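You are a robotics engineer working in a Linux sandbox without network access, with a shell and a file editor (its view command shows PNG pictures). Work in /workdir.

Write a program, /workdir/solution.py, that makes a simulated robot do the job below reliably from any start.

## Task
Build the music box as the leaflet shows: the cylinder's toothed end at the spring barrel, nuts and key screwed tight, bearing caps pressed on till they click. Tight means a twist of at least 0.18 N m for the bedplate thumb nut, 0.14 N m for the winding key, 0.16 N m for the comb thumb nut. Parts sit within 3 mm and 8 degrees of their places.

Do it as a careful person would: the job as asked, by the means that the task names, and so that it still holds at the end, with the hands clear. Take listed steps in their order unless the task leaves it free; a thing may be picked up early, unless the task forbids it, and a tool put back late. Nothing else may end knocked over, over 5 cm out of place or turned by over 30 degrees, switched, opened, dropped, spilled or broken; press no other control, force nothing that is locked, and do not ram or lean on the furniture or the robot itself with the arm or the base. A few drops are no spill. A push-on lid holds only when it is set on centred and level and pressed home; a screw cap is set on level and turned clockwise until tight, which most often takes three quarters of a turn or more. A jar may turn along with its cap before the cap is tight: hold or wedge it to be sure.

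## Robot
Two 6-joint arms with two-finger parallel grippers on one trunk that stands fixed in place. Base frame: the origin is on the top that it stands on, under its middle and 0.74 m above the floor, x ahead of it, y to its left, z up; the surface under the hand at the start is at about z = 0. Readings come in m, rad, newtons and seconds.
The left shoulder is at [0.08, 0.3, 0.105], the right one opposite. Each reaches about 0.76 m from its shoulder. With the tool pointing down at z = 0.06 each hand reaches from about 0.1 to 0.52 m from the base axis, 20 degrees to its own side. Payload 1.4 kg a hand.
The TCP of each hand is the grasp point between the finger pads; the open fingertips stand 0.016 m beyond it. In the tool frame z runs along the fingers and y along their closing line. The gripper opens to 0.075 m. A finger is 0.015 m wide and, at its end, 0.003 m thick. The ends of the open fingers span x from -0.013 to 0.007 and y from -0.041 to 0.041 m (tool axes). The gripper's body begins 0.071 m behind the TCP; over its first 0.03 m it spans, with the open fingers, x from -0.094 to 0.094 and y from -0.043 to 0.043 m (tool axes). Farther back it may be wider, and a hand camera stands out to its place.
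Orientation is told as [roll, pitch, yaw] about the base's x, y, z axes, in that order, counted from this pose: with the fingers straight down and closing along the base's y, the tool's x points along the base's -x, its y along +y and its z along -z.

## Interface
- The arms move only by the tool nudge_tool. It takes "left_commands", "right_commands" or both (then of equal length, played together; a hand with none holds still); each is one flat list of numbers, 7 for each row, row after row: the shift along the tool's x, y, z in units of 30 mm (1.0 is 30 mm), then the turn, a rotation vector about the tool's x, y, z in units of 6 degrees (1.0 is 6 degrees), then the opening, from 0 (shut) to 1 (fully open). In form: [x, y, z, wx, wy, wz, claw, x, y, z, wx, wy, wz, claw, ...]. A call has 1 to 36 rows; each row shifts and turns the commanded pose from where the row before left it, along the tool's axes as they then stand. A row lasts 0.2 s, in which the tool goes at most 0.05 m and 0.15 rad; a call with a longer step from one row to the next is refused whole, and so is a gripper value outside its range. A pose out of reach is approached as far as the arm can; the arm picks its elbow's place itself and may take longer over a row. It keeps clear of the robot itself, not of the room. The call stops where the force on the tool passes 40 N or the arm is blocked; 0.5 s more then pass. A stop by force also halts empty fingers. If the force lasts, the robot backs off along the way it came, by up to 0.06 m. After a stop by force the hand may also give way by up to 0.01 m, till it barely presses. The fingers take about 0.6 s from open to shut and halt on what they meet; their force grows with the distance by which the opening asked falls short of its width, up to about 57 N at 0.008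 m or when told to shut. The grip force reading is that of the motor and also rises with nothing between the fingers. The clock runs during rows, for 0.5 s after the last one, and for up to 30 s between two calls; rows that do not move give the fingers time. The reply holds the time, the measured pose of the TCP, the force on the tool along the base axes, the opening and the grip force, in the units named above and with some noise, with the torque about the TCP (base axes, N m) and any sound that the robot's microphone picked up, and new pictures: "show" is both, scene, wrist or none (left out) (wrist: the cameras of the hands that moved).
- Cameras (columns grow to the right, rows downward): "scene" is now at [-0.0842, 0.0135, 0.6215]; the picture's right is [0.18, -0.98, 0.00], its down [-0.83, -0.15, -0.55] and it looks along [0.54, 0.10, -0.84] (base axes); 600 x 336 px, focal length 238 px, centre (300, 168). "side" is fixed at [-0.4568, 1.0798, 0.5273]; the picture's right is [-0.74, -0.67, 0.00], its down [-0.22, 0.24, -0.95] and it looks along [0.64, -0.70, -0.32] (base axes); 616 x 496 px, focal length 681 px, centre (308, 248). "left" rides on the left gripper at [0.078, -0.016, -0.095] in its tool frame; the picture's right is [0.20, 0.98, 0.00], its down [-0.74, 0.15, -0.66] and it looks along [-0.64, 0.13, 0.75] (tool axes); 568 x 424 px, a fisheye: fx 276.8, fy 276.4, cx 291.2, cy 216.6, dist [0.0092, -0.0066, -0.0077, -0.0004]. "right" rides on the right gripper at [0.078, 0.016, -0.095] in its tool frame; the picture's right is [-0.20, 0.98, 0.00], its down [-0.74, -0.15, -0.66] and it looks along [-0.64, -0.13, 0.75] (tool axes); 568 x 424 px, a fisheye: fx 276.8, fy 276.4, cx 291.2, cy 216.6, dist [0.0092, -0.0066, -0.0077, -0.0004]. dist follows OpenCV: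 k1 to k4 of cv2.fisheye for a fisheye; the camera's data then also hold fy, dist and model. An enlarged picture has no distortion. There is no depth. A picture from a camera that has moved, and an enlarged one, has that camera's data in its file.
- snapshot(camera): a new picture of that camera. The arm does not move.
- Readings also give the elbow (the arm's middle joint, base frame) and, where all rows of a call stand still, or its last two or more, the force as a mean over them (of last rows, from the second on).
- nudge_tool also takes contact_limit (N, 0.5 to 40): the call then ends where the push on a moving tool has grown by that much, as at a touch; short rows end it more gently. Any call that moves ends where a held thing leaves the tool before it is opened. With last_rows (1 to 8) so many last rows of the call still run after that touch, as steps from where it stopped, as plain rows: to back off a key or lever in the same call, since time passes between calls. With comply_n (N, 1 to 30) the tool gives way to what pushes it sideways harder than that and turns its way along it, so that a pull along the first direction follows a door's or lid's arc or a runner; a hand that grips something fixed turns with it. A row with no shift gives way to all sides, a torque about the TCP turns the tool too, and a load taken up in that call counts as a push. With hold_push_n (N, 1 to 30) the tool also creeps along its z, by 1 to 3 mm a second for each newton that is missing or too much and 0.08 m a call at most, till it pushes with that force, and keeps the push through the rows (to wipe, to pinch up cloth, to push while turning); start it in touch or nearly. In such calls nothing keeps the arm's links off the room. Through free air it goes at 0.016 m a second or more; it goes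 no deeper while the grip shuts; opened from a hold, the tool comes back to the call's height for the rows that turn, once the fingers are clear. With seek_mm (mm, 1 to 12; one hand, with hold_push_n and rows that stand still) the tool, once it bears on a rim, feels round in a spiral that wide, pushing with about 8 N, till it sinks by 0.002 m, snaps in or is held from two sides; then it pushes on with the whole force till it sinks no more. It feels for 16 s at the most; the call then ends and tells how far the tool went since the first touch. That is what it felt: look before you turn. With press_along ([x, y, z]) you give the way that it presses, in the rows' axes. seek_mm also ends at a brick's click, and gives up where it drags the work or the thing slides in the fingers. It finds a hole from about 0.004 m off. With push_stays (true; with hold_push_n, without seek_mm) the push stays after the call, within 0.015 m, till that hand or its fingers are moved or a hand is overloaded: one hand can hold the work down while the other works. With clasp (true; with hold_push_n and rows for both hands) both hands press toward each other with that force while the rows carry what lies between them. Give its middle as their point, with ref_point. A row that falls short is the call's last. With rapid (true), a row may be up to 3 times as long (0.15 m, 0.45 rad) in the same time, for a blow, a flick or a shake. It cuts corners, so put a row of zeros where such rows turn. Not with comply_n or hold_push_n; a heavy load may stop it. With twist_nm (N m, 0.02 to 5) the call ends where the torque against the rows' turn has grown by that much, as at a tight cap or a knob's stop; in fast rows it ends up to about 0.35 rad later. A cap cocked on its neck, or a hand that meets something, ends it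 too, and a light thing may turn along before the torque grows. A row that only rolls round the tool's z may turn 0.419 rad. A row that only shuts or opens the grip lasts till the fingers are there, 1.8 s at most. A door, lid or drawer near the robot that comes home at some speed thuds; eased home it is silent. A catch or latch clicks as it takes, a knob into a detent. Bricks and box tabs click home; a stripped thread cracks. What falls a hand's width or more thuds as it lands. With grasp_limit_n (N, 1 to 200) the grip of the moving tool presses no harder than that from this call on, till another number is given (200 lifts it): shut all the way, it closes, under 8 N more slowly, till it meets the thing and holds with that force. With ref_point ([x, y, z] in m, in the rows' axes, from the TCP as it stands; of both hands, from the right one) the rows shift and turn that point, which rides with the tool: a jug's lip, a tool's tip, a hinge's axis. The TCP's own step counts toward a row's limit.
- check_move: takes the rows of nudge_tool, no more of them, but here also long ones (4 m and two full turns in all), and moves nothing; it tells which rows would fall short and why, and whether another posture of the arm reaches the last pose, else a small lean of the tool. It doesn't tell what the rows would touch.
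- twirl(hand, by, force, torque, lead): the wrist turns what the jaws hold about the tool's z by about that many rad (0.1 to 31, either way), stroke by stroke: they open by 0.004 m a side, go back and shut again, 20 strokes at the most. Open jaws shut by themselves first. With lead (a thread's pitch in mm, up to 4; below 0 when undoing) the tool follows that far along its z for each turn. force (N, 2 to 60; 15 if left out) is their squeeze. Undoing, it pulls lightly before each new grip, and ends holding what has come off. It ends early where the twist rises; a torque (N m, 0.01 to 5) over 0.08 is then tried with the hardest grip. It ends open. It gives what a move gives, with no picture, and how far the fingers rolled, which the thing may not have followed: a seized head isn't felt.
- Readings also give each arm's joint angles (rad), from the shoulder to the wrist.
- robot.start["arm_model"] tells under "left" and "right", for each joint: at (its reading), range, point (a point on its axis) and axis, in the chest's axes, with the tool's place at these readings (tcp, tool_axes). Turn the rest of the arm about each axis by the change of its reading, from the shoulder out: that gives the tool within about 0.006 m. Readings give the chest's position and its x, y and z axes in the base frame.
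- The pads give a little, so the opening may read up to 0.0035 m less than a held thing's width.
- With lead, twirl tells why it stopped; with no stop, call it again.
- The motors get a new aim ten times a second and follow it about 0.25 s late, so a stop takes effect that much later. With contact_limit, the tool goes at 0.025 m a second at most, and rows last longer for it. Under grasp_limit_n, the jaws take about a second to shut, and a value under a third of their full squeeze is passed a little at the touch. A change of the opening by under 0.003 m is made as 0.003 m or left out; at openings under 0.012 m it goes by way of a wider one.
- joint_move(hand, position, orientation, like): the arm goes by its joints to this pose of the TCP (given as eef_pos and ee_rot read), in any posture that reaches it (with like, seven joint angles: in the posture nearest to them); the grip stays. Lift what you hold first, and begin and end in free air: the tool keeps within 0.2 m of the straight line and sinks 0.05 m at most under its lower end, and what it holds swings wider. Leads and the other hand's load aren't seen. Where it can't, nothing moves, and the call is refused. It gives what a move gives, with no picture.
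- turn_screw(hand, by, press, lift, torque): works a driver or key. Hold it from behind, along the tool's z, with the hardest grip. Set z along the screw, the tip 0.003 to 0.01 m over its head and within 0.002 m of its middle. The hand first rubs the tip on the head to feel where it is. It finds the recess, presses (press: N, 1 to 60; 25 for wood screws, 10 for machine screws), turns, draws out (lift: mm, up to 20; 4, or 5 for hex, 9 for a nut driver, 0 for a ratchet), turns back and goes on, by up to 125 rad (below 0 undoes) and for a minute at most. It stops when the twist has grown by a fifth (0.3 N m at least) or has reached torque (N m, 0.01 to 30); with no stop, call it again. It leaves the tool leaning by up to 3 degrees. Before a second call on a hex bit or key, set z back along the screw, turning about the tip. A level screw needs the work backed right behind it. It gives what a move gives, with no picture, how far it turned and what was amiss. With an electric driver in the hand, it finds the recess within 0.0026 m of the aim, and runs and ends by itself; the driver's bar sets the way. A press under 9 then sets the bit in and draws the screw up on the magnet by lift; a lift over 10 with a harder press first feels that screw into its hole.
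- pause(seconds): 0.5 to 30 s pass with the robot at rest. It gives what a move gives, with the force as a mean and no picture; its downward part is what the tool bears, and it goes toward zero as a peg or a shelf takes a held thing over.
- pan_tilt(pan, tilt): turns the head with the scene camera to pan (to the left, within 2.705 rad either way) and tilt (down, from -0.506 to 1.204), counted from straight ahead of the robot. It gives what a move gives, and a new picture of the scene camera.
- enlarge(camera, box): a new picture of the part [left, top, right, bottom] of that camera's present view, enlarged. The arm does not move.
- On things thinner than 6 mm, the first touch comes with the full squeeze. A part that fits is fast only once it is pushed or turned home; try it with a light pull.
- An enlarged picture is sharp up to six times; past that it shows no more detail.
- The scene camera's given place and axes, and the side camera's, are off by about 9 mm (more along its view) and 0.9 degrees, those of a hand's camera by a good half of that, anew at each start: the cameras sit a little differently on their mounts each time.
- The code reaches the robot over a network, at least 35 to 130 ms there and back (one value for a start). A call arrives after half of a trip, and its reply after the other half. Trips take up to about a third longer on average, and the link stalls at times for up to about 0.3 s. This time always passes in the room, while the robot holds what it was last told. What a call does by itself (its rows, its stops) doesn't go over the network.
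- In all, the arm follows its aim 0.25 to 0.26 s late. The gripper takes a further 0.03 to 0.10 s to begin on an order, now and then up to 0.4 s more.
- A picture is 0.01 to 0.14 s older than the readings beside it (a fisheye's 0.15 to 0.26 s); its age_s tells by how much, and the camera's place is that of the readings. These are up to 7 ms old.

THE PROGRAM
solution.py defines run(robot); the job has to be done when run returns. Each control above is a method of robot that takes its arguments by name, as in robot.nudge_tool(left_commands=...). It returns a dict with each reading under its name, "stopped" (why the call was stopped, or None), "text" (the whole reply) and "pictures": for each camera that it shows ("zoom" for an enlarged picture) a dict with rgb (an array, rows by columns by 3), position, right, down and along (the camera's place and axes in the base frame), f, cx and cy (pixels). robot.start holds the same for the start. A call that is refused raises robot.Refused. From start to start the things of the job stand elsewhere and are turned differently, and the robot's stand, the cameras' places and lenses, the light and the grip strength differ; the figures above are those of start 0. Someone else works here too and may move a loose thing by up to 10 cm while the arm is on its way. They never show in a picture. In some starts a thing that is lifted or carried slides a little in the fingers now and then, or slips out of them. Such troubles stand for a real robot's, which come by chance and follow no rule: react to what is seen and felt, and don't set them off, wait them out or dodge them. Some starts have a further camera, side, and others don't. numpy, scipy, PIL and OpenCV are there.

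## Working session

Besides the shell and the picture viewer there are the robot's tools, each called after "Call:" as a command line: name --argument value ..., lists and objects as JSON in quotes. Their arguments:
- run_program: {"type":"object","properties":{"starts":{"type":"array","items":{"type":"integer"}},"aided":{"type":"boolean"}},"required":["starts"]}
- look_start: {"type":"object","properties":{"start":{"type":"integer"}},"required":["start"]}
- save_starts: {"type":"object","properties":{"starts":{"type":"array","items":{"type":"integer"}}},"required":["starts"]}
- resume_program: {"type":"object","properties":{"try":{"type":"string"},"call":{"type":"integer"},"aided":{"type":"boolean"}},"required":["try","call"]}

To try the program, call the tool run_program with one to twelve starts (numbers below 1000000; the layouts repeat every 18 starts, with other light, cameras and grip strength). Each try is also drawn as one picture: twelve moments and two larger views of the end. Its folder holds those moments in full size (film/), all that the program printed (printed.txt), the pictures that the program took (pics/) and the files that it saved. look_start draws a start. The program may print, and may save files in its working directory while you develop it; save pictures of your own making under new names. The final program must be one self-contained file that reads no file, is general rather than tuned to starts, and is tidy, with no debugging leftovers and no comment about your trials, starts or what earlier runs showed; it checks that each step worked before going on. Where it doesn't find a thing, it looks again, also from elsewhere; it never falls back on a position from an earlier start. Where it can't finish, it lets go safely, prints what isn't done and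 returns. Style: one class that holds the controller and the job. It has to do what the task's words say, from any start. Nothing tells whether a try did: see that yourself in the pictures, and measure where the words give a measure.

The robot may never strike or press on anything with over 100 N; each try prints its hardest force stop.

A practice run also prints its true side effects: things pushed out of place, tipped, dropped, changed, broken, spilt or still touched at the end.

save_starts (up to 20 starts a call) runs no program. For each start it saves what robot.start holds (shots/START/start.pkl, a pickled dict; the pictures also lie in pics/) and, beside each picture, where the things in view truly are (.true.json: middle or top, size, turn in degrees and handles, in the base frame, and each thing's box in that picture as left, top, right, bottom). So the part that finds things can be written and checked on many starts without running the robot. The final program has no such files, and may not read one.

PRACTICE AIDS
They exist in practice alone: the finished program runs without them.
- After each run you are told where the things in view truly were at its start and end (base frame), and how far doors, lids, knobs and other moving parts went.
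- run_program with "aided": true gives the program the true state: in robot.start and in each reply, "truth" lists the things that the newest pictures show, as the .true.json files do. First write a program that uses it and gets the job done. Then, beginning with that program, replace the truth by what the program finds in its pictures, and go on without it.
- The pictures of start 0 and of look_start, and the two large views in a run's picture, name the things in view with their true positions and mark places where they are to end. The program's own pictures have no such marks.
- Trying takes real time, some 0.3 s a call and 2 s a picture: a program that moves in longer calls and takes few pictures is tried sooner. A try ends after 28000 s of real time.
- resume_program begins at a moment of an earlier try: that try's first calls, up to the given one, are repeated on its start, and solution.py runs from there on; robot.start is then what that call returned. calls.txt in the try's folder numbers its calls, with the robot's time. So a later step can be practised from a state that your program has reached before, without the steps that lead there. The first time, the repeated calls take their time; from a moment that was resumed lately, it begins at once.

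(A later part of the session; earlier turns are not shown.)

```bash
cd /workdir && cat src/40_parts.py src/50_core.py
```

```text
# ---------------------------------------------------------------------------------------------------- the parts

FULL_OPENING = 0.075
CLEAR = 0.016
CARRY, NO_WAY = 3.0, 60.0
GOOD_FIT = 0.35
PITCH = 0.001
TURNING_LEAN = np.radians(14)
LEANS = (0, 10, -10, 20, -20, 30, -30, 40, -38, 48)
ROW_UNITS = np.repeat([0.03, np.radians(6)], 3)
BACKLASH = np.array([4.5, 1.5, 0.5, 0.7, 1.5, 2.2]) * 1e-3
STIFFNESS = np.array([80.0, 80, 80, 10, 10, 10])
SLACK = np.array([2.5, 2.0, 2.0, 3.0, 2.5, 3.0]) * 1e-3
LINK = np.vstack([AXES, -AXES]) * 55
CELL = 0.005
TABLE = np.stack(np.meshgrid(np.arange(-30, 160), np.arange(-200, 200), 0, indexing='ij'), -1)[:, :, 0] * CELL

# Colours as log(R / G), log(B / G) and log(G), less those of the table: the middle and the spread of each.
COLOURS = {'wood': ((0.62, 0.05, -0.75), (0.14, 0.14, 0.45)), 'tan': ((0.34, -0.27, -0.1), (0.06, 0.13, 0.4)),
           'orange': ((0.66, -0.55, -0.7), (0.12, 0.22, 0.5)), 'brass': ((0.36, -0.7, -0.3), (0.09, 0.28, 0.6)),
           'red': ((0.8, 0.18, -0.5), (0.15, 0.13, 0.45)), 'black': ((0.12, 0.33, -1.0), (0.09, 0.16, 0.35)),
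           'steel': ((0.16, 0.27, 0.25), (0.07, 0.1, 0.35))}


def solid_model(piece, points=None):
    """Adds to a shape the surface points and the bounding sphere that collision checks use."""
    if points is None:
        points = np.vstack([outline_of(piece, eye)[0] for eye in ([1, 0.2, 1], [-0.2, 1, 1])])
        points = points[np.unique((points / 0.004).round(), axis=0, return_index=True)[1]]
    middle = (points.min(0) + points.max(0)) / 2
    return Record(**vars(piece), points=points, middle=middle, radius=np.linalg.norm(points - middle, axis=1).max())


@functools.cache
def hand_model(width):
    pieces = hand_corners(width)
    tips = [np.linspace(a, b, 5) for piece in pieces[:4] for a, b in zip(piece, piece[4:])]
    return solid_model(join(*map(hull, pieces)), np.unique(np.vstack(pieces + tips), axis=0) * MM)


def distance(model, M, other, N):
    """About how far two solid models are apart, up to 0.05."""
    if np.linalg.norm(apply(M, model.middle) - apply(N, other.middle)) > model.radius + other.radius + 0.05:
        return 0.05
    return min(0.05, clearance(other.solids, apply(inv(N) @ M, model.points)).min(),
               clearance(model.solids, apply(inv(M) @ N, other.points)).min())


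def resting(thing, M):
    """The pose nearest to M in which a thing can rest on the table."""
    up, height = max(((like[:3, :3] @ rest[2, :3], rest[2, 3]) for rest in thing.rests for like in thing.likes),
                     key=lambda way: way[0] @ M[2, :3])
    axis = np.cross(up, M[2, :3])
    return pose(M[:3, :3] @ turn(unit(axis) * np.arctan2(np.linalg.norm(axis), up @ M[2, :3])), [*M[:2, 3], height])


def reversal(thing, M):
    """The half turn about the upright through its middle, for a thing at M, in its own frame."""
    return pose(p=thing.model.middle) @ pose(turn(np.pi * M[2, :3])) @ pose(p=-thing.model.middle)


def paced(aims, pace):
    """Rows along the poses in aims, all but the first, as long as pace allows, and shorter toward the end."""
    steps = np.array([gap(a, b) for a, b in zip(aims, aims[1:])])
    cost = np.maximum(np.linalg.norm(steps[:, :3], axis=1) / 0.042, np.linalg.norm(steps[:, 3:], axis=1) / 0.135) / pace
    marks = np.r_[0, np.cumsum(cost + 1e-9)]
    stops = marks[-1] - np.r_[0, 0.3, np.arange(0.9, marks[-1], 1.0)]
    rows = []
    for stop in stops[stops > 0][::-1]:
        k = min(np.searchsorted(marks, stop) - 1, len(steps) - 1)
        rows.append(nudged(aims[k], steps[k] * (stop - marks[k]) / (marks[k + 1] - marks[k])))
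    return rows


def fewest_joints(J, miss, scatter=0.0025):
    """The joint steps that best take out miss, where every joint that is moved adds its own scatter."""
    best = (np.inf, None)
    for used in itertools.product((False, True), repeat=6):
        step, columns = np.zeros(6), J[:, list(used)]
        if any(used):
            step[list(used)] = np.linalg.lstsq(columns, miss, rcond=None)[0]
            best = min(best, (np.sum((miss - J @ step) ** 2) + np.sum((scatter * columns) ** 2), step), key=lambda b: b[0])
    return best[1]


FIXTURES = solid_model(join(rod(52, 0, 46), rim(52, 46), rod(40, 46, 98), rim(40, 98),
                            placed(rod(26, 0, 450, 30), pose(turn(-0.4 * Y), [0.012, 0, 0.07])),
                            *[placed(join(box((-38, -102, 0), (38, 102, 6), (4, 10, 0)), rod(45, 0, 150, 8)), at(60, y))
                              for y in (-300, 300)]))
LEAFLET_SHEET = placed(box((-211, 0, 0), (211, 2, 300), (40, 0, 30)), pose(turn(-0.41 * X)))
LEAFLET = solid_model(hull([(x, y, z) for x in (-215, 215) for y, z in ((-5, 0), (175, 0), (116, 280), (126, 280))]),
                      LEAFLET_SHEET.edges[:, :3])


def yaws(count):
    return pose(spin(2, np.arange(count) * 2 * np.pi / count))


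def grips(width, height, ways=(0,), x=0, y=0, leans=LEANS, depth=3, final=True):
    """Ways to hold a part by a point, with the fingertips depth beyond it; final ones may seat it. A hand that leans
    far holds a little higher, to keep the corner of its fingers off what is underneath."""
    point = np.array([x, y, height]) * MM
    return [Record(pose=tool_pose(point + Z * MM * 2 * (25 < lean < 50), np.radians(way), np.radians(lean)) @ at(z=depth - 16),
                   point=point, width=width * MM, final=final) for way in ways for lean in leans]


def end_grips(width, height, ways, x=0, y=0):
    """Holds near either end of a long part, which only serve to bring it to a better place."""
    return [grip for side in (1, -1) for grip in grips(width, height, ways, side * x, side * y, final=False)]


def make_things():
    def thing(kind, piece, colour, likes, holds, rests=(at(),), weight=0.0, wobble=0.0, plain=1.0):
        """likes: the turns that leave it looking the same; rests: the ways in which it can lie on the table;
        wobble: how far it may be tipped from them; plain: how much of its outline shows, compared with other things."""
        model = solid_model(piece)
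        holds = [grip for grip in holds if distance(hand_model(round((grip.width + CLEAR) / MM)), grip.pose, model, at()) > 0]
        return Record(kind=kind, model=model, colour=colour, likes=likes, grips=holds, rests=rests, weight=weight, wobble=wobble,
                      plain=plain, state='lost', host=None, home=None)

    rolls = pose(spin(0, np.radians(np.arange(0, 360, 15))))
    lying = pose(spin(0, np.pi / 2), np.array([0, 14, 7]) * MM)
    by_wings = [grip for leans, depth in (((55, -55, 70, -70, 90, -90, 110, -110, 125, -125), 4.5), ((-41,), 1.5))
                for grip in grips(42, 21, (90,), leans=leans, depth=depth, final=False)]
    by_ends = [Record(pose=inv(lying) @ grip.pose, width=grip.width, final=False) for grip in grips(26, 7, (0, 180), y=1)]
    things = [thing('base', base_shape(), 'wood', yaws(1), [], [at(z=6)]),
              thing('bedplate', bedplate_shape(), 'tan', yaws(1), grips(22, 12, (0, 180), y=-37), weight=8.0),
              thing('cylinder', cylinder_shape(), 'brass', rolls, grips(30, -3, (0, 180)) + end_grips(30, -3, (0, 180), 30), [at(z=18.4)]),
              thing('comb', comb_shape(), 'steel', yaws(1), grips(22, 7.5, (0, 180)) + end_grips(22, 7.5, (0, 180), 35)),
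              thing('governor', governor_shape(), 'black', yaws(4), grips(22, 18)),
              thing('barrel', barrel_shape(), 'orange', yaws(24), grips(44, 9)),
              thing('fan', fan_shape(), 'brass', yaws(2), grips(13, 7) + grips(40, 7, (90,), final=False)),
              thing('key', key_shape(), 'steel', yaws(2), grips(14, 17) + by_wings + by_ends, [lying, at()], wobble=0.1, plain=0.6)]
    for _ in range(2):
        things += [thing('bedplate nut', nut_shape(13.0, 7.3, 3.33), 'black', yaws(24), grips(26, 11)),
                   thing('cap', cap_shape(), 'red', yaws(2), grips(17, 8, (90,)) + grips(35, 8) + end_grips(17, 8, (90,), y=10)),
                   thing('comb nut', nut_shape(), 'brass', yaws(24), grips(23, 11))]
    things += [thing(size + ' bell', bell_shape(radius), 'steel', yaws(24), grips(14, 21))
               for size, radius in (('large', 25), ('middle', 21.5), ('small', 18))]
    for number, one in enumerate(things):
        one.name = (one.kind, number)
    return things


def step(kind, host, seat, depth, torque=0.0, click=False, free=False):
    """One step of the leaflet. depth: how far over its seat a part first meets its host; free: any turn about z will do."""
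    return Record(kind=kind, host=host, seat=seat, depth=depth * MM, torque=torque, click=click, free=free,
                  stop=0.006 if torque else 0.004 if click else 0.0, thing=None, rise=None, done=False)


def make_steps():
    sides = (-1, 1)
    return [step('bedplate', 'base', at(0, -20, 23), 19.3),
            *[step('bedplate nut', 'base', at(100 * side, -57, 28), 14.3, 0.18) for side in sides],
            step('cylinder', 'bedplate', at(0, 13, 29.3), 19),
            *[step('cap', 'bedplate', at(66 * side, 13, 39), 6, click=True) for side in sides],
            step('comb', 'bedplate', at(0, -37, 28), 24),
            *[step('comb nut', 'bedplate', at(37 * side, -37, 40), 12, 0.16) for side in sides],
            step('governor', 'bedplate', at(101, 27, 5), 8), step('barrel', 'bedplate', at(-101, 27, 5), 37),
            step('fan', 'governor', at(0, 0, 30), 17, free=True),
            step('key', 'bedplate', at(-101, 27, 29), 13, 0.14, free=True),
            *[step(size + ' bell', 'base', at(x, 67, 69), 28.5) for size, x in (('large', -62), ('middle', 0), ('small', 56))]]
# ---------------------------------------------------------------------------------------------------- the robot


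class MusicBoxBuilder:
    """The controller and the job."""

    def __init__(self, robot):
        self.robot, self.reading, self.snapped, self.synced = robot, robot.start, False, None
        self.slots, self.errors, self.doubt = {}, np.zeros(0), np.zeros((0, 0))
        self.arms = {hand: self.make_arm(hand) for hand in SIDE}
        self.head = Record(name='scene', view=None, place=camera_pose(robot.start['pictures']['scene']))
        self.believe('scene', spread([0.009] * 3, [0.016] * 3))
        self.things, self.steps, self.failures = make_things(), make_steps(), []
        self.base, self.bedplate = self.things[:2]
        self.leaflet = Record(pose=at(0, 165, -6), share=0.0)
        self.table_colour, self.table_map = {}, np.zeros(TABLE.shape[:2])

    def make_arm(self, hand):
        G = read_pose(self.reading, hand)
        arm = Record(name=hand, q=read_joints(self.reading, hand), aim=G, opening=1.0, held=None, view=None, lag=np.zeros(6),
                     trim=np.zeros((2, 6)), sag=np.zeros(6), push=0.0, mount=inv(G) @ camera_pose(self.reading['pictures'][hand]))
        self.believe((hand, 'joints'), spread(0.015, 0.02, 0.02, 0.06, 0.03, 0.05))
        self.believe((hand, 'foot'), spread(0.014, 0.006, 0.006, [0.006] * 3))
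        self.believe((hand, 'mount'), spread([0.006] * 3, [0.008] * 3))
        self.believe((hand, 'slack'), spread(SLACK))
        return arm

    # ------------------------------------------------------------------------------------------------ the filter
    # It holds six numbers each for an arm's joint offsets, its foot, its camera's mount and its passing slack, for
    # the scene camera's mount, and for how far each thing lies from where it was first taken to be.

    def believe(self, key, covariance):
        """Starts an entry of the filter afresh."""
        if key not in self.slots:
            self.slots[key] = slice(len(self.errors), len(self.errors) + 6)
            self.errors, self.doubt = np.pad(self.errors, (0, 6)), np.pad(self.doubt, (0, 6))
        slot = self.slots[key]
        self.errors[slot] = self.doubt[slot, :] = self.doubt[:, slot] = 0
        self.doubt[slot, slot] = covariance

    def error(self, *key):
        return self.errors[self.slots[key if len(key) > 1 else key[0]]]

    def offsets(self, arm):
        return self.error(arm.name, 'joints') + self.error(arm.name, 'slack') - arm.lag

    def tool(self, arm, q=None):
        """Where the tool truly is, now or at the joint readings q."""
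        q = arm.q if q is None else q
        return nudged(np.eye(4), self.error(arm.name, 'foot')) @ forward(arm.name, q + self.offsets(arm))[0]

    def joints_for(self, arm, G):
        return inverse(arm.name, inv(nudged(np.eye(4), self.error(arm.name, 'foot'))) @ G) - self.offsets(arm)

    def mount(self, arm):
        return nudged(arm.mount, self.error(arm.name, 'mount'))

    def camera(self, eye):
        return nudged(eye.place, self.error('scene')) if eye is self.head else self.tool(eye) @ self.mount(eye)

    def place_of(self, thing):
        """Where a thing is. Its home is given in its host's frame: the room, another thing or the camera of a hand."""
        own = nudged(thing.home, self.error(thing.name))
        if thing.host is None:
            return own
        return (self.camera(thing.host) if thing.state == 'held' else self.place_of(thing.host)) @ own

    def in_hand(self, arm):
        return inv(self.tool(arm)) @ self.place_of(arm.held)

    def expect(self, eye, thing):
        """The pose in which a camera should see a thing (None: its own fingers), and how each error would change it."""
        H = np.zeros((6, len(self.errors)))
        seen = inv(self.mount(eye)) if thing is None else inv(self.camera(eye)) @ self.place_of(thing)
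        carrier = thing
        while carrier is not None and carrier is not eye:
            H[:, self.slots[carrier.name]] = adjoint(inv(self.place_of(thing)) @ self.place_of(carrier))
            carrier = carrier.host
        if carrier is None:
            H[:, self.slots['scene' if eye is self.head else (eye.name, 'mount')]] = -adjoint(inv(seen))
        if carrier is None and thing is not None and eye is not self.head:
            joints = -adjoint(inv(self.mount(eye) @ seen)) @ jacobian(eye.name, eye.q + self.offsets(eye))
            H[:, self.slots[eye.name, 'joints']] = H[:, self.slots[eye.name, 'slack']] = joints
            H[:, self.slots[eye.name, 'foot']] = -adjoint(inv(self.place_of(thing)))
        return seen, H

    def learn(self, eye, thing, fit, noise):
        """Takes a fitted pose into the filter."""
        before = self.errors.copy()
        for _ in range(3):
            seen, H = self.expect(eye, thing)
            gain = self.doubt @ H.T @ np.linalg.inv(np.eye(6) + fit.information @ (H @ self.doubt @ H.T + noise))
            self.errors = before + gain @ (fit.information @ (gap(seen, fit.pose) + H @ (self.errors - before)) + fit.pull)
        self.doubt -= gain @ fit.information @ H @ self.doubt
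        self.doubt = (self.doubt + self.doubt.T) / 2

    def put(self, thing, M, shift, swing, host=None, level=(0.0003, 0.003)):
        """Notes that a thing rests at about M, on the table or on its host."""
        axes = adjoint(pose(M[:3, :3].T))
        thing.host, thing.home, thing.state = host, M, 'loose' if host is None else 'fitted'
        rocking = spread([0] * 5, thing.wobble * (M[2, 2] < 0.5))
        self.believe(thing.name, axes @ spread(shift, shift, level[0], level[1], level[1], swing) @ axes.T + rocking)

    # ------------------------------------------------------------------------------------------------ calls

    def call(self, name, **arguments):
        reply = getattr(self.robot, name)(**arguments)
        if 'left_eef_pos' in reply:
            self.reading, self.snapped = reply, self.snapped or 'snap' in reply['text'].partition('heard:')[2].split('\n')[0]
            for arm in self.arms.values():
                self.follow(arm, read_joints(reply, arm.name))
        for eye in (self.head, *self.arms.values()):
            if eye.name in reply.get('pictures', {}):
                eye.view = make_view(reply['pictures'][eye.name])
                eye.place = camera_pose(reply['pictures'][eye.name])
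        return reply

    def follow(self, arm, q):
        """Keeps the play in the gears and the passing slack in step with the readings."""
        step = q - arm.q
        arm.q, arm.lag = q, np.clip(arm.lag + step, -BACKLASH, BACKLASH)
        kept = np.exp(-np.linalg.norm(step) / 0.4 - 0.15 * (np.abs(step) > 0.002))
        slot = self.slots[arm.name, 'slack']
        self.errors[slot] *= kept
        self.doubt[slot, :] *= kept[:, None]
        self.doubt[:, slot] *= kept
        self.doubt[slot, slot] += spread(SLACK * np.sqrt(1 - kept ** 2))

    def resync(self, arm):
        """Makes the commanded pose known by setting it to the reading; that of the other arm is then no longer known.
        If it is refused, the next move goes by the reading."""
        hand, arm.aim, arm.sag, self.synced = arm.name, read_pose(self.reading, arm.name), np.zeros(6), None
        try:
            self.call('joint_move', hand=hand, position=list(self.reading[hand + '_eef_pos']),
                      orientation=list(self.reading[hand + '_ee_rot']), like=list(self.reading[hand + '_joint angles']))
            self.synced = arm
        except self.robot.Refused:
            pass

    def rows(self, arm, aims):
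        numbers = []
        for before, aim in zip([arm.aim, *aims], aims):
            numbers += [*map(float, gap(before, aim) / ROW_UNITS), float(arm.opening)]
        return numbers

    def play(self, arm, aims, look=False, **options):
        """Runs the commanded poses, one a row. False if the arm was stopped or fell short."""
        aims = list(aims) + list(aims[-1:] or [arm.aim]) * (3 if look or not aims else 0)
        for first in range(0, len(aims), 36):
            part = aims[first:first + 36]
            reply = self.call('nudge_tool', show='wrist' if look and first + 36 >= len(aims) else 'none',
                              **{arm.name + '_commands': self.rows(arm, part)}, **options)
            arm.aim = part[-1]
            if reply['stopped'] or 'out of reach' in reply['text']:
                self.resync(arm)
                if look:
                    self.call('snapshot', camera=arm.name)
                return False
        return True

    # ------------------------------------------------------------------------------------------------ moving

    def friction(self, arm, q):
        """How far each joint's aim has to lead it for it to turn forward (first row) and backward (second row)."""
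        _, points, _ = forward(arm.name, q)
        reach = (points[2:4] - points[1]) @ heading(q[0])
        load = abs(reach @ [12.0, 21.0])
        ahead = np.array([6.5, 3 + 1.5 * load, 14, 13, 13.5, 14])
        behind = np.array([6.5, 3 + 3.1 * load, 20.5, 14, 14, 14])
        return np.array([ahead, -behind]) * 1e-3 + arm.trim

    def sag(self, arm, q):
        """How far each joint's aim has to lead it to bear what the hand holds, or to press it down."""
        if not arm.held:
            return np.zeros(6)
        G, points, axes = forward(arm.name, q)
        centre = apply(G @ self.in_hand(arm), arm.held.model.middle)
        return np.cross(axes, centre - points)[:, 2] * (arm.held.weight - arm.push) / STIFFNESS

    def drive(self, arm, route, pace=1.0, look=False, free=True, **options):
        """Takes the joints through the readings in route, leading each one by its friction and its load. Moves that
        are free of contact correct that lead."""
        if not (len(route) and np.isfinite(route).all()):
            if look:
                self.play(arm, [], look)
            return False
        if self.synced is not arm:
            self.resync(arm)
        lead, q, aims = inverse(arm.name, arm.aim) - arm.q - arm.sag, arm.q, [arm.aim]
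        start, way = arm.q, np.zeros(6)
        for goal in route:
            moving = np.abs(goal - q) > 5e-4
            way = np.where(moving, np.sign(goal - q), way)
            lead, arm.sag = np.where(moving, np.where(way > 0, *self.friction(arm, goal)), lead), self.sag(arm, goal)
            aims.append(forward(arm.name, np.clip(goal + lead + arm.sag, JOINT_LOW, JOINT_HIGH))[0])
            q = goal
        done = self.play(arm, paced(aims, pace), look, **options)
        if done and free and self.synced is arm:
            short = np.clip(q - arm.q, -0.012, 0.012) * (way != 0)
            moved = np.abs(arm.q - start) > 0.001
            arm.trim += short * np.where(np.array([way > 0, way < 0]), np.where(moved, 0.6, 1.0), 0.15)
            arm.trim = arm.trim.clip(-0.03, 0.03)
        return done

    def settle(self, arm, goal, point=np.zeros(3), within=(0.001, 0.001, 0.001, 0.015, 0.015, 0.015), tries=5):
        """Brings the tool to goal, moving as few joints as will do. point rides with the tool and is what has to be
        within the given bounds, along and about the axes of the room. Gives what is left, in units of those bounds."""
        end = self.joints_for(arm, goal)
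        if joint_room(end) < -0.02 or np.abs(end - arm.q).max() > 0.4:
            return np.inf
        for attempt in range(tries + 1):
            G = self.tool(arm)
            frame = adjoint(pose(G[:3, :3], -G[:3, :3] @ point)) / np.array(within)[:, None]
            miss, J = frame @ gap(G, goal), frame @ jacobian(arm.name, arm.q)
            if not np.abs(miss).max() > 1 or attempt == tries:
                break
            change = fewest_joints(J, miss)
            if not self.drive(arm, [arm.q + change if np.abs(change).max() < 0.1 else self.joints_for(arm, goal)], 0.4):
                break
        return np.abs(miss).max()

    def line_to(self, arm, goal):
        """Joint readings along the straight way to goal, as far as it is in reach."""
        start = self.tool(arm)
        step, swing = goal[:3, 3] - start[:3, 3], turn_vector(goal[:3, :3] @ start[:3, :3].T)
        count = int(max(np.linalg.norm(step) / 0.012, np.linalg.norm(swing) / 0.1)) + 1
        route = [self.joints_for(arm, pose(turn(swing * k / count) @ start[:3, :3], start[:3, 3] + step * k / count))
                 for k in range(1, count + 1)]
        return list(itertools.takewhile(lambda q: joint_room(q) > -0.03, route))

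    def raised(self, arm, q, height):
        """Joint readings for the same pose with the TCP at least at height, drawn in as far as that needs."""
        G = self.tool(arm, q)
        if G[2, 3] >= height:
            return q
        lifted = np.array([shifted(G, Z * (height - G[2, 3]) - heading(q[0]) * back) for back in np.arange(0, 0.3, 0.005)])
        options = self.joints_for(arm, lifted)
        return options[np.argmax(np.minimum(joint_room(options), 0.03))]

    def travel(self, arm, goal, look=False):
        """Moves to goal, up, across and down, as low as is safely clear of everything."""
        end, world, best = self.joints_for(arm, goal), self.world(), (-0.02, [])
        low = min(self.tool(arm)[2, 3], goal[2, 3])
        if joint_room(end) < -0.02:
            return False
        for height in [low] + [h for h in (0.07, 0.09, 0.11, 0.13, 0.15, 0.18, 0.22) if h > low]:
            count = int(np.abs(end - arm.q).max() / 0.06) + 2
            across = [self.raised(arm, q, height) for q in np.linspace(arm.q, end, count)]
            up, down = ([self.raised(arm, q, h) for h in np.arange(z, height, 0.012)[1:]]
                        for q, z in ((arm.q, self.tool(arm)[2, 3]), (end, goal[2, 3])))
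            route = up + across + down[::-1] + [end]
            if joint_room(np.array(route)).min() < -0.02:
                continue
            room = np.array([self.room(arm, self.tool(arm, q), world, floor=0.008) for q in route])
            away = np.array([np.abs(q - [arm.q, end]).max(1) for q in route]) * 0.1
            margin = (room - np.minimum(0.022, (away + room[[0, -1]] - 0.003).min(1))).min()
            if margin > best[0]:
                best = (margin, route)
            if margin >= 0:
                break
        return self.drive(arm, best[1], 0.6 if arm.held else 1.0, look)

    def grip(self, arm, width, look=False, **options):
        """Opens or shuts the fingers to width."""
        arm.opening = float(np.clip(width / FULL_OPENING, 0, 1))
        self.play(arm, [arm.aim] * 2, look, **options)

    def width(self, arm):
        return self.reading[arm.name + '_grip_width']

    def park(self, arm, swing=1.2):
        goal = tool_pose(arm_foot(arm.name) + 0.3 * heading(swing * SIDE[arm.name]) + 0.15 * Z, swing * SIDE[arm.name], 0.2)
        if np.linalg.norm(gap(self.tool(arm), goal)[:3]) > 0.05:
            self.travel(arm, goal)

    # ------------------------------------------------------------------------------------------------ keeping clear

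    def world(self, without=()):
        """The solids and the surface points of what the hand must not touch."""
        pieces = [Record(place=np.eye(4), model=FIXTURES)]
        if self.base.state != 'lost':
            pieces.append(Record(place=self.place_of(self.base) @ self.leaflet.pose, model=LEAFLET))
        pieces += [Record(place=self.place_of(thing), model=thing.model) for thing in self.things
                   if thing.state in ('loose', 'fitted') and not any(thing is other for other in without)]
        return pieces

    def room(self, arm, G, world, width=None, floor=0.0):
        """The least distance of the hand at G, and of what it holds, from the things in world and from the height floor."""
        movers = [(G, hand_model(round((arm.opening * FULL_OPENING if width is None else width) / MM)))]
        if arm.held:
            movers[0] = G, hand_model(round(self.width(arm) / MM))
            movers.append((G @ self.in_hand(arm), arm.held.model))
        least = min(apply(M, model.points)[:, 2].min() for M, model in movers) - floor
        return min(least, *[distance(model, M, piece.model, piece.place) for M, model in movers for piece in world])
```

```bash
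cd /workdir && cat src/60_see.py src/70_plan.py
```

```text
    # ------------------------------------------------------------------------------------------------ seeing

    def zoom(self, eye, point, grain=0.0002):
        """An enlarged view around a point of the room, with about grain metres to a pixel there."""
        view, seen = eye.view, apply(inv(self.camera(eye)), point)
        half = view.size / 2 if eye is self.head else np.full(2, view.size[0] / 2)
        half = half / np.clip(np.linalg.norm(seen) / grain / view.focus[0], 1.6, 6)
        middle = np.clip(project(view, seen), half, view.size - half)
        reply = self.call('enlarge', camera=eye.name, box=[float(v) for v in (*(middle - half), *(middle + half))])
        return make_view(reply['pictures']['zoom'])

    def blur(self, eye, thing):
        """How far a thing may be from where a camera expects it."""
        H = self.expect(eye, thing)[1][:3]
        return np.sqrt(np.trace(H @ self.doubt @ H.T))

    def cover(self, eye, thing):
        """The solids that may hide a thing from a camera, in that camera's frame."""
        back = inv(self.camera(eye))
        pieces = [placed(other.model, back @ self.place_of(other)) for other in self.things
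                  if other is not thing and other.state != 'lost' and (other is not self.base or thing.state == 'loose')
                  and np.linalg.norm(self.place_of(other)[:3, 3] - self.place_of(thing)[:3, 3])
                  < other.model.radius + thing.model.radius + 0.05]
        return join(*pieces).solids + self.robot_solids(eye)

    def robot_solids(self, eye):
        """The robot's hands and links, in a camera's frame. A hand's own fingers also spoil the edges in front of them."""
        back, solids = inv(self.camera(eye)), []
        for arm in self.arms.values():
            hand = placed(hand_model(round(self.width(arm) / MM)), back @ self.tool(arm)).solids
            joints = apply(back, forward(arm.name, arm.q)[1]) / MM
            links = [hull(np.vstack([a + LINK, b + LINK])).solids[0] for a, b in zip(joints[:3], joints[1:4])]
            if arm is eye:
                fingers = [apply(inv(self.mount(arm)), piece * MM) / MM for piece in hand_corners(self.width(arm) / MM)[:4]]
                hand, links = [hull(np.vstack([piece, 0.8 * piece])).solids[0] for piece in fingers] + hand[4:-1], links[:2]
            solids += hand + links
        return solids

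    def search_fit(self, piece, view, seen, doubt, cover):
        """Fits a shape whose outline may lie many pixels from where it is expected."""
        reach = 3 * pixel_doubt(visible_edges(piece, seen, view, cover), doubt)[1].max(initial=0)
        best = fit_pose(piece, [view], seen, doubt, cover, reaches=(7, 4, 3, 2))
        if reach < 7 or best.share > 0.85:
            return best
        twists = np.random.default_rng(0).multivariate_normal(np.zeros(6), doubt, min(int(reach), 24))
        slid = [slide_search(piece, nudged(seen, twist), view, min(reach, 40), cover) for twist in [np.zeros(6), *twists]]
        fits = [fit_pose(piece, [view], seen, doubt, cover, start, (8, 6, 4, 3, 2)) for _, start in sorted(slid, key=lambda s: -s[0])[:3]]
        return max([best, *fits], key=lambda fit: fit.share - 0.01 * fit.surprise ** 2)

    def measure(self, eye, thing, close=None, least=0.5):
        """Fits a thing (None: the fingers) in the camera's last picture, and in the enlarged one if that is given,
        and learns from it. False if it is not there."""
        seen, H = self.expect(eye, thing)
        piece = finger_edges(self.width(eye) / MM) if thing is None else thing.model
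        cover = () if thing is None else self.cover(eye, thing)
        size = 0.04 if thing is None else thing.model.radius
        noise = spread([0.00015] * 3, [0.001 + 0.0002 / size] * 3)
        noise[:3, :3] += np.outer(*[inv(seen)[:3, 3] * (0.001 + 0.00005 / size)] * 2)
        doubt = H @ self.doubt @ H.T + noise
        fit = self.search_fit(piece, close if eye is self.head else eye.view, seen, doubt, cover)
        if close is not None:
            fit = fit_pose(piece, [eye.view, close], seen, doubt, cover, fit.pose, (9, 6, 4, 3, 2))
        if fit.share < least * (thing.plain if thing else 1) or fit.count < 20 or fit.surprise > 7:
            return False
        self.learn(eye, thing, fit, noise)
        return True

    def colours(self, eye, view):
        """The view's colours as they differ from the table's."""
        if view.tones is None:
            tones = np.log(cv2.GaussianBlur(np.asarray(view.rgb, np.float32), (0, 0), 0.7) + 4)
            view.tones = np.dstack([tones[..., 0] - tones[..., 1], tones[..., 2] - tones[..., 1], tones[..., 1]])
        if eye.name not in self.table_colour:
            points = apply(inv(self.camera(eye)), TABLE[40:130:2, 60:340:2].reshape(-1, 3))
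            tones = pick_colours(view.tones, project(view, points[in_picture(view, points)]))
            self.table_colour[eye.name] = np.median(tones[np.argsort(tones @ [1, 0.3, 0])[:len(tones) // 3]], axis=0)
        return view.tones - np.float32(self.table_colour[eye.name])

    def likeness(self, eye, view, colour):
        """How likely each pixel is to have this colour (None: the table's)."""
        if colour not in view.likeness:
            tones = self.colours(eye, view)
            bare = np.exp(-0.5 * np.square((tones - np.float32([0, 0, -0.1])) / np.float32([0.05, 0.07, 0.4])).sum(-1))
            if colour is None:
                view.likeness[colour] = bare / (bare + 0.03)
            else:
                middle, sigma = np.float32(COLOURS[colour])
                own = np.exp(-0.5 * np.square((tones - middle) / sigma).sum(-1))
                view.likeness[colour] = own / (own + 2 * bare + 0.01)
        return view.likeness[colour]

    def overlap(self, eye, view, thing, seen, cover):
        """How well a thing's silhouette at seen agrees with the patch of its colour, and how much of it is bare table.
        Steel has the colour of much else, so it also has to stand alone."""
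        model, centre = thing.model, inv(seen)[:3, 3]
        pixels = project(view, apply(seen, model.points))
        margin = 0.2 * np.ptp(pixels, axis=0).min()
        grid = np.stack(np.meshgrid(*np.linspace(pixels.min(0) - margin, pixels.max(0) + margin, 44).T), -1).reshape(-1, 2)
        sights = rays(view, grid) * (np.linalg.norm(centre) + model.radius)
        inside = hidden(model.solids, apply(inv(seen), sights), centre, 0)
        shown = in_picture(view, sights, 1) & ~hidden(cover, unit(sights) * np.linalg.norm(centre), np.zeros(3), 0)
        own, bare = (pick_colours(self.likeness(eye, view, colour), grid) * shown for colour in (thing.colour, None))
        spill = own[~inside].sum() * (4 if 'bell' in thing.kind else 1)
        agreement = own[inside].sum() / ((inside & shown).sum() + spill + 0.3 * (inside & ~shown).sum() + 1)
        if thing.colour == 'steel':
            agreement *= min(1, bare[~inside].sum() / (0.87 * (shown & ~inside).sum() + 1)) ** 2
        return agreement, bare[inside].mean()

    def wrong_way(self, eye, view, thing, seen):
        """Whether a cylinder shows its black disc at the other end; its outline is nearly the same both ways."""
        if thing.kind != 'cylinder':
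            return False
        points = np.vstack([spin(0, np.arange(16) * np.pi / 8) @ [side * x, radius, 0]
                            for side in (1, -1) for x, radius in ((0.0565, 0.013), (0.053, 0.02), (0.0495, 0.017))])
        shown = ~hidden(thing.model.solids, points, inv(seen)[:3, 3], 0) & in_picture(view, apply(seen, points))
        blue = pick_colours(self.colours(eye, view), project(view, apply(seen, points)))[:, 1]
        return (shown * np.sign(points[:, 0])) @ np.clip(blue + 0.1, -0.3, 0.3) < 0

    def try_spot(self, eye, view, thing, spot, rest):
        """The best fit of a thing that lies on the table at about spot, with its quality."""
        back, model = inv(self.camera(eye)), thing.model
        middle = apply(rest, model.middle) * [1, 1, 0]
        grain = np.linalg.norm(apply(back, spot)) / view.focus[0]
        blur = float(np.clip(round(max(0.0015, 0.02 * model.radius) / grain), 1, 4))
        fold = (thing.likes[:, :3, :3] @ rest[2, :3] @ rest[2, :3] > 0.999).sum()
        count = int(2 * np.pi * model.radius / (3 * blur * grain * fold)) + 1
        starts = [back @ pose(turn(Z * yaw), spot * [1, 1, 0]) @ shifted(rest, -middle)
                  for yaw in np.arange(count) * 2 * np.pi / fold / count]
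        cover = [s for s in self.known_solids(eye) if hidden([s], apply(back, spot)[None], np.zeros(3), model.radius)[0]]
        slid = [slide_search(model, M, view, min(0.008 + 0.4 * model.radius, 0.05) / grain, cover, blur) for M in starts]
        axes, fits = adjoint(pose(rest[:3, :3].T)), []
        doubt = axes @ spread(0.005, 0.005, 0.003, 0.03, 0.03, 0.15) @ axes.T + spread([0] * 5, thing.wobble)
        starts = [start for _, start in sorted(slid, key=lambda s: -s[0])[:3]]
        if fold == 1:
            starts.append(slide_search(model, starts[0] @ reversal(thing, rest), view, 0.03 / grain, cover, blur)[1])
        for start in starts:
            fit = fit_pose(model, [view], back @ self.laid_down(eye, thing, start), doubt, cover, reaches=(int(3 * blur) + 2, 4, 3, 2))
            fit.quality = fit.share * self.overlap(eye, view, thing, fit.pose, cover)[0] * (fit.count > 15)
            fit.quality *= 0.5 if self.wrong_way(eye, view, thing, fit.pose) else 1 / thing.plain if rest[2, 2] > 0.5 else 1
            fits.append(fit)
        return max(fits, key=lambda fit: fit.quality)

    def laid_down(self, eye, thing, seen):
        """The pose in which a thing rests on the table on the line of sight through seen."""
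        C = self.camera(eye)
        M, sight = resting(thing, C @ seen), C[:3, :3] @ seen[:3, 3]
        return pose(M[:3, :3], C[:3, 3] + sight * (M[2, 3] - C[2, 3]) / sight[2])

    def known_solids(self, eye, without=()):
        """The robot and all that has been found, in a camera's frame."""
        back = inv(self.camera(eye))
        return join(*[placed(piece.model, back @ piece.place) for piece in self.world(without)]).solids + self.robot_solids(eye)

    def peaks(self, eye, view, values, size, least):
        """The places on the table, best first, at which a view has a patch of high values that nothing known accounts for."""
        cells = TABLE + 0.011 * Z
        seen = apply(inv(self.camera(eye)), cells)
        amount = np.float32(pick_colours(values, project(view, seen)) * in_picture(view, seen, 2))
        some = amount > 0.1
        amount[some] *= ~hidden(self.known_solids(eye), seen[some], np.zeros(3), 0.012 if eye is self.head else 0.005)
        middle, around = (cv2.GaussianBlur(amount, (0, 0), share * size / CELL) for share in (0.3, 1.2))
        amount = (middle - 1.4 * around) * self.table_top()
        best = (amount == cv2.dilate(amount, np.ones((7, 7)))) & (amount > least)
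        return cells[best][np.argsort(-amount[best])]

    def table_top(self):
        """Which cells lie in reach, and well within the outline of all the bare table that has been seen."""
        bare = cv2.morphologyEx((self.table_map > 0.6).astype(np.uint8), cv2.MORPH_OPEN, np.ones((9, 9)))
        reach = (TABLE[..., 0] > 0) & (np.min([np.linalg.norm(TABLE - arm_foot(hand), axis=-1) for hand in SIDE], axis=0) < 0.68)
        return bare.any() and reach * cv2.erode(cv2.fillConvexPoly(bare, cv2.convexHull(cv2.findNonZero(bare)), 1), np.ones((7, 7)))

    def sightings(self, eye, view, thing, near=None):
        """Fits of a thing where a view shows its colour: at the likeliest places, or at the one by near."""
        size = np.prod(np.ptp(thing.model.points, axis=0)) ** (1 / 3)
        spots = self.peaks(eye, view, self.likeness(eye, view, thing.colour), size, 0.06)
        spots = spots[:3] if near is None else spots[np.linalg.norm(spots - near, axis=1) < thing.model.radius + 0.005][:1]
        return [self.try_spot(eye, view, thing, spot, rest) for spot in spots for rest in thing.rests]

    def note_found(self, eye, thing, fit):
        self.put(thing, self.laid_down(eye, thing, fit.pose), 0.03, 0.2)
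        self.learn(eye, thing, fit, spread([0.001] * 3, [0.01 + 0.001 / thing.model.radius] * 3))

    def in_sight(self, eye, thing):
        """Whether a camera's last picture should show a thing well."""
        seen = apply(inv(self.camera(eye)), self.middle(thing)[None])
        cover = self.robot_solids(eye) if thing is self.base else self.known_solids(eye, [thing])
        return (in_picture(eye.view, seen, 25)[0] and (eye is self.head or np.linalg.norm(seen) < 0.45)
                and not hidden(cover, seen, np.zeros(3), 0.01)[0])

    def recheck(self, eye):
        """Measures the loose things whose place a camera knows only roughly, and gives up those that have gone."""
        for thing in self.things:
            if thing.state == 'loose' and self.in_sight(eye, thing):
                rough = self.blur(eye, thing) > 0.007 or thing is self.base and eye is self.head
                if not (rough and self.measure(eye, thing, self.zoom(eye, self.middle(thing), 0.0005), 0.6)):
                    if self.overlap(eye, eye.view, thing, self.expect(eye, thing)[0], self.robot_solids(eye))[1] > 0.75:
                        thing.state = 'lost'

    def fit_leaflet(self):
        """Finds where the leaflet stands behind the base."""
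        base, cover = self.expect(self.head, self.base)[0], self.robot_solids(self.head)
        for x in range(-180, 181, 40):
            fit = self.search_fit(LEAFLET_SHEET, self.head.view, base @ at(x, 165, -6), spread(0.015, 0.02, 0.004, 0.015, 0.01, 0.04), cover)
            if fit.share > self.leaflet.share and fit.count > 70:
                self.leaflet = Record(pose=inv(base) @ fit.pose, share=fit.share)

    def scan(self, eye):
        """Looks for the lost things in a camera's last picture, enlarging whatever is not accounted for."""
        seen, bare = apply(inv(self.camera(eye)), TABLE), self.likeness(eye, eye.view, None)
        self.table_map = np.maximum(self.table_map, pick_colours(bare, project(eye.view, seen)) * in_picture(eye.view, seen))
        self.recheck(eye)
        for thing in (self.base, self.bedplate):
            if thing.state == 'lost':
                fit = max(self.sightings(eye, eye.view, thing), key=lambda fit: fit.quality, default=None)
                if fit and fit.quality > GOOD_FIT:
                    self.note_found(eye, thing, fit)
        if self.base.state == 'lost':
            return
        if eye is self.head and self.leaflet.share < 0.8:
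            self.fit_leaflet()
        lost, found = [thing for thing in self.lost() if thing is not self.bedplate], []
        if not lost:
            return
        for blob in self.peaks(eye, eye.view, 1 - bare, 0.022, 0.18)[:40]:
            if any(clearance(solids, blob) < 0.012 for solids, _ in found):
                continue
            close = self.zoom(eye, blob, 0.0005)
            fits = {kind: fit for kind in {thing.kind for thing in lost}
                    for fit in sorted(self.sightings(eye, close, self.first(kind), blob), key=lambda fit: fit.quality)}
            kind = max(fits, key=lambda kind: fits[kind].quality, default=None)
            if kind and fits[kind].quality > GOOD_FIT:
                found.append((placed(self.first(kind).model, self.camera(eye) @ fits[kind].pose).solids, fits))
        qualities = np.array([[fits[thing.kind].quality if thing.kind in fits else 0 for thing in lost] for _, fits in found])
        for row, column in zip(*linear_sum_assignment(qualities.reshape(-1, len(lost)) ** 2, True)):
            if qualities[row, column] > max(GOOD_FIT, 0.85 * qualities[row].max()):
                self.note_found(eye, lost[column], found[row][1][lost[column].kind])

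    def lost(self):
        return [thing for thing in self.things if thing.state == 'lost']

    def looks(self):
        """Takes one picture of the table after another, each from somewhere else, and gives the camera each time."""
        for pans, swings, twists in (((0.55, -0.45), (1.3, 0.6, -0.1), (0,)), ((0.9, 0.05, -0.8), (1.7, 0.9, 0.2, -0.7), (0,)),
                                     ((0.3,), (1.3, 0.6, -0.1, -0.8), (1.5, -1.5))):
            for arm in self.arms.values():
                self.park(arm)
            for pan in pans:
                self.call('pan_tilt', pan=pan, tilt=0.95)
                yield self.head
            for arm in self.arms.values():
                self.clear_way(arm)
                for twist, swing in itertools.product(twists, np.multiply(swings, SIDE[arm.name])):
                    arm.opening = 1.0
                    if self.travel(arm, tool_pose(arm_foot(arm.name) + 0.28 * heading(swing) + 0.15 * Z, swing + twist, 0.3), True):
                        yield arm

    def find(self, things):
        """Looks round until none of the things is lost. False if some are not found."""
        looks = self.looks()
        while any(thing.state == 'lost' for thing in things):
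            eye = next(looks, None)
            if eye is None:
                return False
            self.scan(eye)
        return True

    def viewpoints(self, arm, point, distances, leans=(-0.3, 0.0, 0.3, 0.55), margin=0.03, rise=0.3):
        """Reachable tool poses, with their joint readings, from which the hand's camera sees point above its fingers."""
        toward = np.arctan2(*(point - arm_foot(arm.name))[1::-1])
        poses = []
        for yaw, lean, far in itertools.product(toward + np.linspace(-1.8, 1.8, 13), leans, distances):
            G = tool_pose(np.zeros(3), yaw, lean)
            poses.append(shifted(G, point - apply(G @ self.mount(arm), unit(np.array([0, -rise, 1])) * far)))
        poses, world = np.array(poses), self.world()
        joints = self.joints_for(arm, poses)
        return [(G, q) for G, q in zip(poses, joints)
                if G[2, 3] > 0.1 and comfort(arm.name, q) > 0.08 and self.room(arm, G, world) > margin]

    def calibrate(self, arm):
        """Looks at the base from several sides, until the arm's errors are known."""
        middle = apply(self.place_of(self.base), [0, 0, 0.03])
        options = self.viewpoints(arm, middle, (0.26, 0.32, 0.4), margin=0.045)
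        for roll, pitch in ((0, 0.3), (-1.3, 0), (1.3, 0), (0, -0.3), (0.7, 0.55), (-0.7, 0.55)):
            def cost(option):
                G, q = option
                return abs(q[5] - roll) + abs(q[1:4].sum() - np.pi + pitch) + 8 * np.linalg.norm(G[:3, 3] - middle)
            if options and self.travel(arm, options.pop(int(np.argmin([cost(option) for option in options])))[0], look=True):
                self.measure(arm, None, self.zoom(arm, apply(self.tool(arm), [0, 0, -0.01])) if roll == 0 else None, 0.7)
                if self.measure(arm, self.base):
                    self.scan(arm)

    # ------------------------------------------------------------------------------------------------ planning

    def first(self, kind):
        return next(thing for thing in self.things if thing.kind == kind)

    def seats(self, step, thing):
        """All the poses in which a thing would sit right, in its host's frame."""
        return step.seat @ (yaws(24) if step.free else thing.likes)

    def at_rest(self, thing):
        """Where a thing lies, leaving out how far it is tipped."""
        M = self.place_of(thing)
        return pose(resting(thing, M)[:3, :3], M[:3, 3])

    def effort(self, grasps, places, steps):
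        """How awkward it is to hold a thing at places, by grasp and by arm, where the hand also has to make each of
        the given steps from there. Infinite where it cannot be done."""
        G = places[..., None, :, :] @ np.array(grasps)
        lowest = (G[..., 2, :3] @ hand_model(40).points.T).min(-1) + G[..., 2, 3]
        usable = (lowest > -0.0008) & (G[..., 2, 2] < -0.5)
        out = np.full((*usable.shape, 2), np.inf)
        G = G[usable]
        for number, arm in enumerate(self.arms.values()):
            joints = [self.joints_for(arm, M) for M in (G, *[move(G) for move in steps])]
            room = np.min([comfort(arm.name, q) for q in joints], axis=0)
            cost = np.where(room > 0.02, 0.1 / room.clip(0.02) + 0.5 * joints[0][:, 4] ** 2 + 6 * (1 + G[:, 2, 2]), np.inf)
            for _, M in [failure for failure in self.failures if failure[0] is arm]:
                cost += 3 * np.exp(-np.square((G - M)[:, :3] / [0.4, 0.4, 0.4, 0.03]).sum((1, 2)))
            out[usable, number] = cost
        return out.reshape(*usable.shape[:-1], -1)

    def crowding(self, thing, grip, place, given):
        """A cost that grows as the open hand comes near other things, with the thing held at place; and as the
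        thing itself does, unless that place is given."""
        G, world = place @ grip.pose, self.world([thing])
        hand = hand_model(round(min(grip.width + CLEAR, FULL_OPENING) / MM))
        room = min(distance(hand, G, piece.model, piece.place) for piece in world)
        if not given:
            room = min(room, *[distance(thing.model, place, piece.model, piece.place) + 0.004 for piece in world])
        if room < 0.0002:
            return np.inf
        return max(0, 0.005 / room - 0.5) + max(0, 3 - 100 * distance(hand, G, FIXTURES, at()))

    def seating(self, step, grasps, seats):
        return 1.5 * self.effort(grasps, seats, [lambda G: shifted(G, Z * (step.depth + 0.01))])

    def best_seat(self, arm, step, width):
        """Which of its seats suits the held thing best, as it lies in the fingers; None if none will do."""
        grip = Record(pose=inv(self.in_hand(arm)), width=width)
        seats = self.place_of(self.first(step.host)) @ self.seats(step, arm.held)
        costs = self.seating(step, [grip.pose], seats)[:, list(self.arms).index(arm.name)]
        costs = [cost + self.crowding(arm.held, grip, seat, True) if np.isfinite(cost) else cost for cost, seat in zip(costs, seats)]
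        return int(np.argmin(costs)) if np.isfinite(min(costs)) else None

    def free_places(self, thing):
        """Poses in which a thing could be set down for a while."""
        bare = (cv2.medianBlur(self.table_map.astype(np.float32), 5) > 0.5) & (TABLE[..., 0] > 0.06)
        bare = cv2.distanceTransform(bare.astype(np.uint8), cv2.DIST_L2, 3)
        spots, room = TABLE[::6, ::6].reshape(-1, 3), bare[::6, ::6].ravel() * CELL
        for piece in self.world([thing]):
            room = np.minimum(room, clearance(piece.model.solids, apply(inv(piece.place), spots + 0.008 * Z)))
        out = np.array([np.linalg.norm(spots - arm_foot(hand), axis=1) for hand in SIDE])
        good = (room > 0.6 * thing.model.radius + 0.02) & (out.min(0) > 0.18) & (out.min(0) < 0.46)
        order = np.argsort(-(np.minimum(room, 0.07) + 0.05 * (out.max(0) < 0.5) - 0.1 * np.abs(out.min(0) - 0.33))[good])
        turns = yaws(1 if len(thing.likes) > 8 and thing.kind != 'cylinder' else 12)
        return [pose(p=spot) @ swing @ rest for spot in spots[good][order[:90]] for swing in turns for rest in thing.rests]

    def plan(self, step, thing, relays=()):
        """The cheapest way from where a thing lies to its seat, as a cost and a list of carries. It may be set down
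        at the relays, to be taken up in another way or by the other hand."""
        seats = self.place_of(self.first(step.host)) @ self.seats(step, thing)
        here, below = self.at_rest(thing), resting(thing, self.place_of(thing))
        lying = np.array([here if (here - below)[2, 3] > 0.005 else below, *relays])[:, None] @ thing.likes
        present = [thing.host.grip, Record(pose=inv(self.in_hand(thing.host)))] if thing.state == 'held' else []
        present = [Record(pose=grip.pose, width=present[0].width, final=False) for grip in present]
        holds = [(grip, arm) for grip in present + thing.grips for arm in self.arms.values()]
        places, grasps = [*lying, seats], [grip.pose for grip in present + thing.grips]
        costs = [*self.effort(grasps, lying, [lambda G: G @ at(z=-35), lambda G: shifted(G, 0.012 * Z)]),
                 self.seating(step, grasps, seats) + [0 if grip.final else np.inf for grip, _ in holds]]
        for cost, place in zip(costs, lying[:, 0, :3, 3]):
            cost += np.linalg.norm(place - lying[0, 0, :3, 3]) + np.linalg.norm(place - seats[0, :3, 3])
        if present:
            costs[0][:] = np.inf
            costs[0][0, list(SIDE).index(thing.host.name):4:2] = CARRY, 0
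        least, checked = np.array([cost.min(0) for cost in costs]), {(0, 0, hold) for hold in range(2 * len(present))}
        while True:
            ahead, choices = least[-1], []
            for _ in range(2 if relays else 0):
                onward = least[:-1] + CARRY + ahead
                via = np.vstack([least[:-1] + onward.min(1).clip(None, NO_WAY)[:, None], least[-1]])
                via[0] = np.inf
                ahead, choices = via.min(0), [(via.argmin(0), onward.argmin(1)), *choices]
            total = least[0] + CARRY + ahead
            if not np.isfinite(total.min()):
                return np.inf, []
            hold, start, visits = total.argmin(), 0, []
            for ends, next_holds in [*choices, (np.full(len(holds), len(lying)), None)]:
                visits += [(place, costs[place][:, hold].argmin(), hold) for place in (start, ends[hold])]
                if ends[hold] == len(lying):
                    break
                start, hold = ends[hold], next_holds[ends[hold]]
            if checked.issuperset(visits):
                return total.min(), [Record(grip=holds[hold][0], arm=holds[hold][1], like=thing.likes[like], variant=variant,
                                            goal=places[end][variant], last=end == len(lying))
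                                     for (_, like, hold), (end, variant, _) in zip(visits[::2], visits[1::2])]
            for place, like, hold in set(visits) - checked:
                grip = holds[hold][0]
                costs[place][like, hold] += self.crowding(thing, grip, places[place][like], place in (0, len(lying)))
                least[place] = costs[place].min(0)
                checked.add((place, like, hold))

    def choose(self, step):
        """The loose thing to use for a step, and its carries."""
        things = [thing for thing in self.things if thing.kind == step.kind and thing.state == 'loose']
        plans = [(*self.plan(step, thing), thing) for thing in things]
        if min(plan[0] for plan in plans) > 10:
            plans = [(*self.plan(step, thing, self.free_places(thing)), thing) for thing in things]
        cost, carries, thing = min(plans, key=lambda plan: plan[0])
        return thing, carries if cost < NO_WAY else []
```

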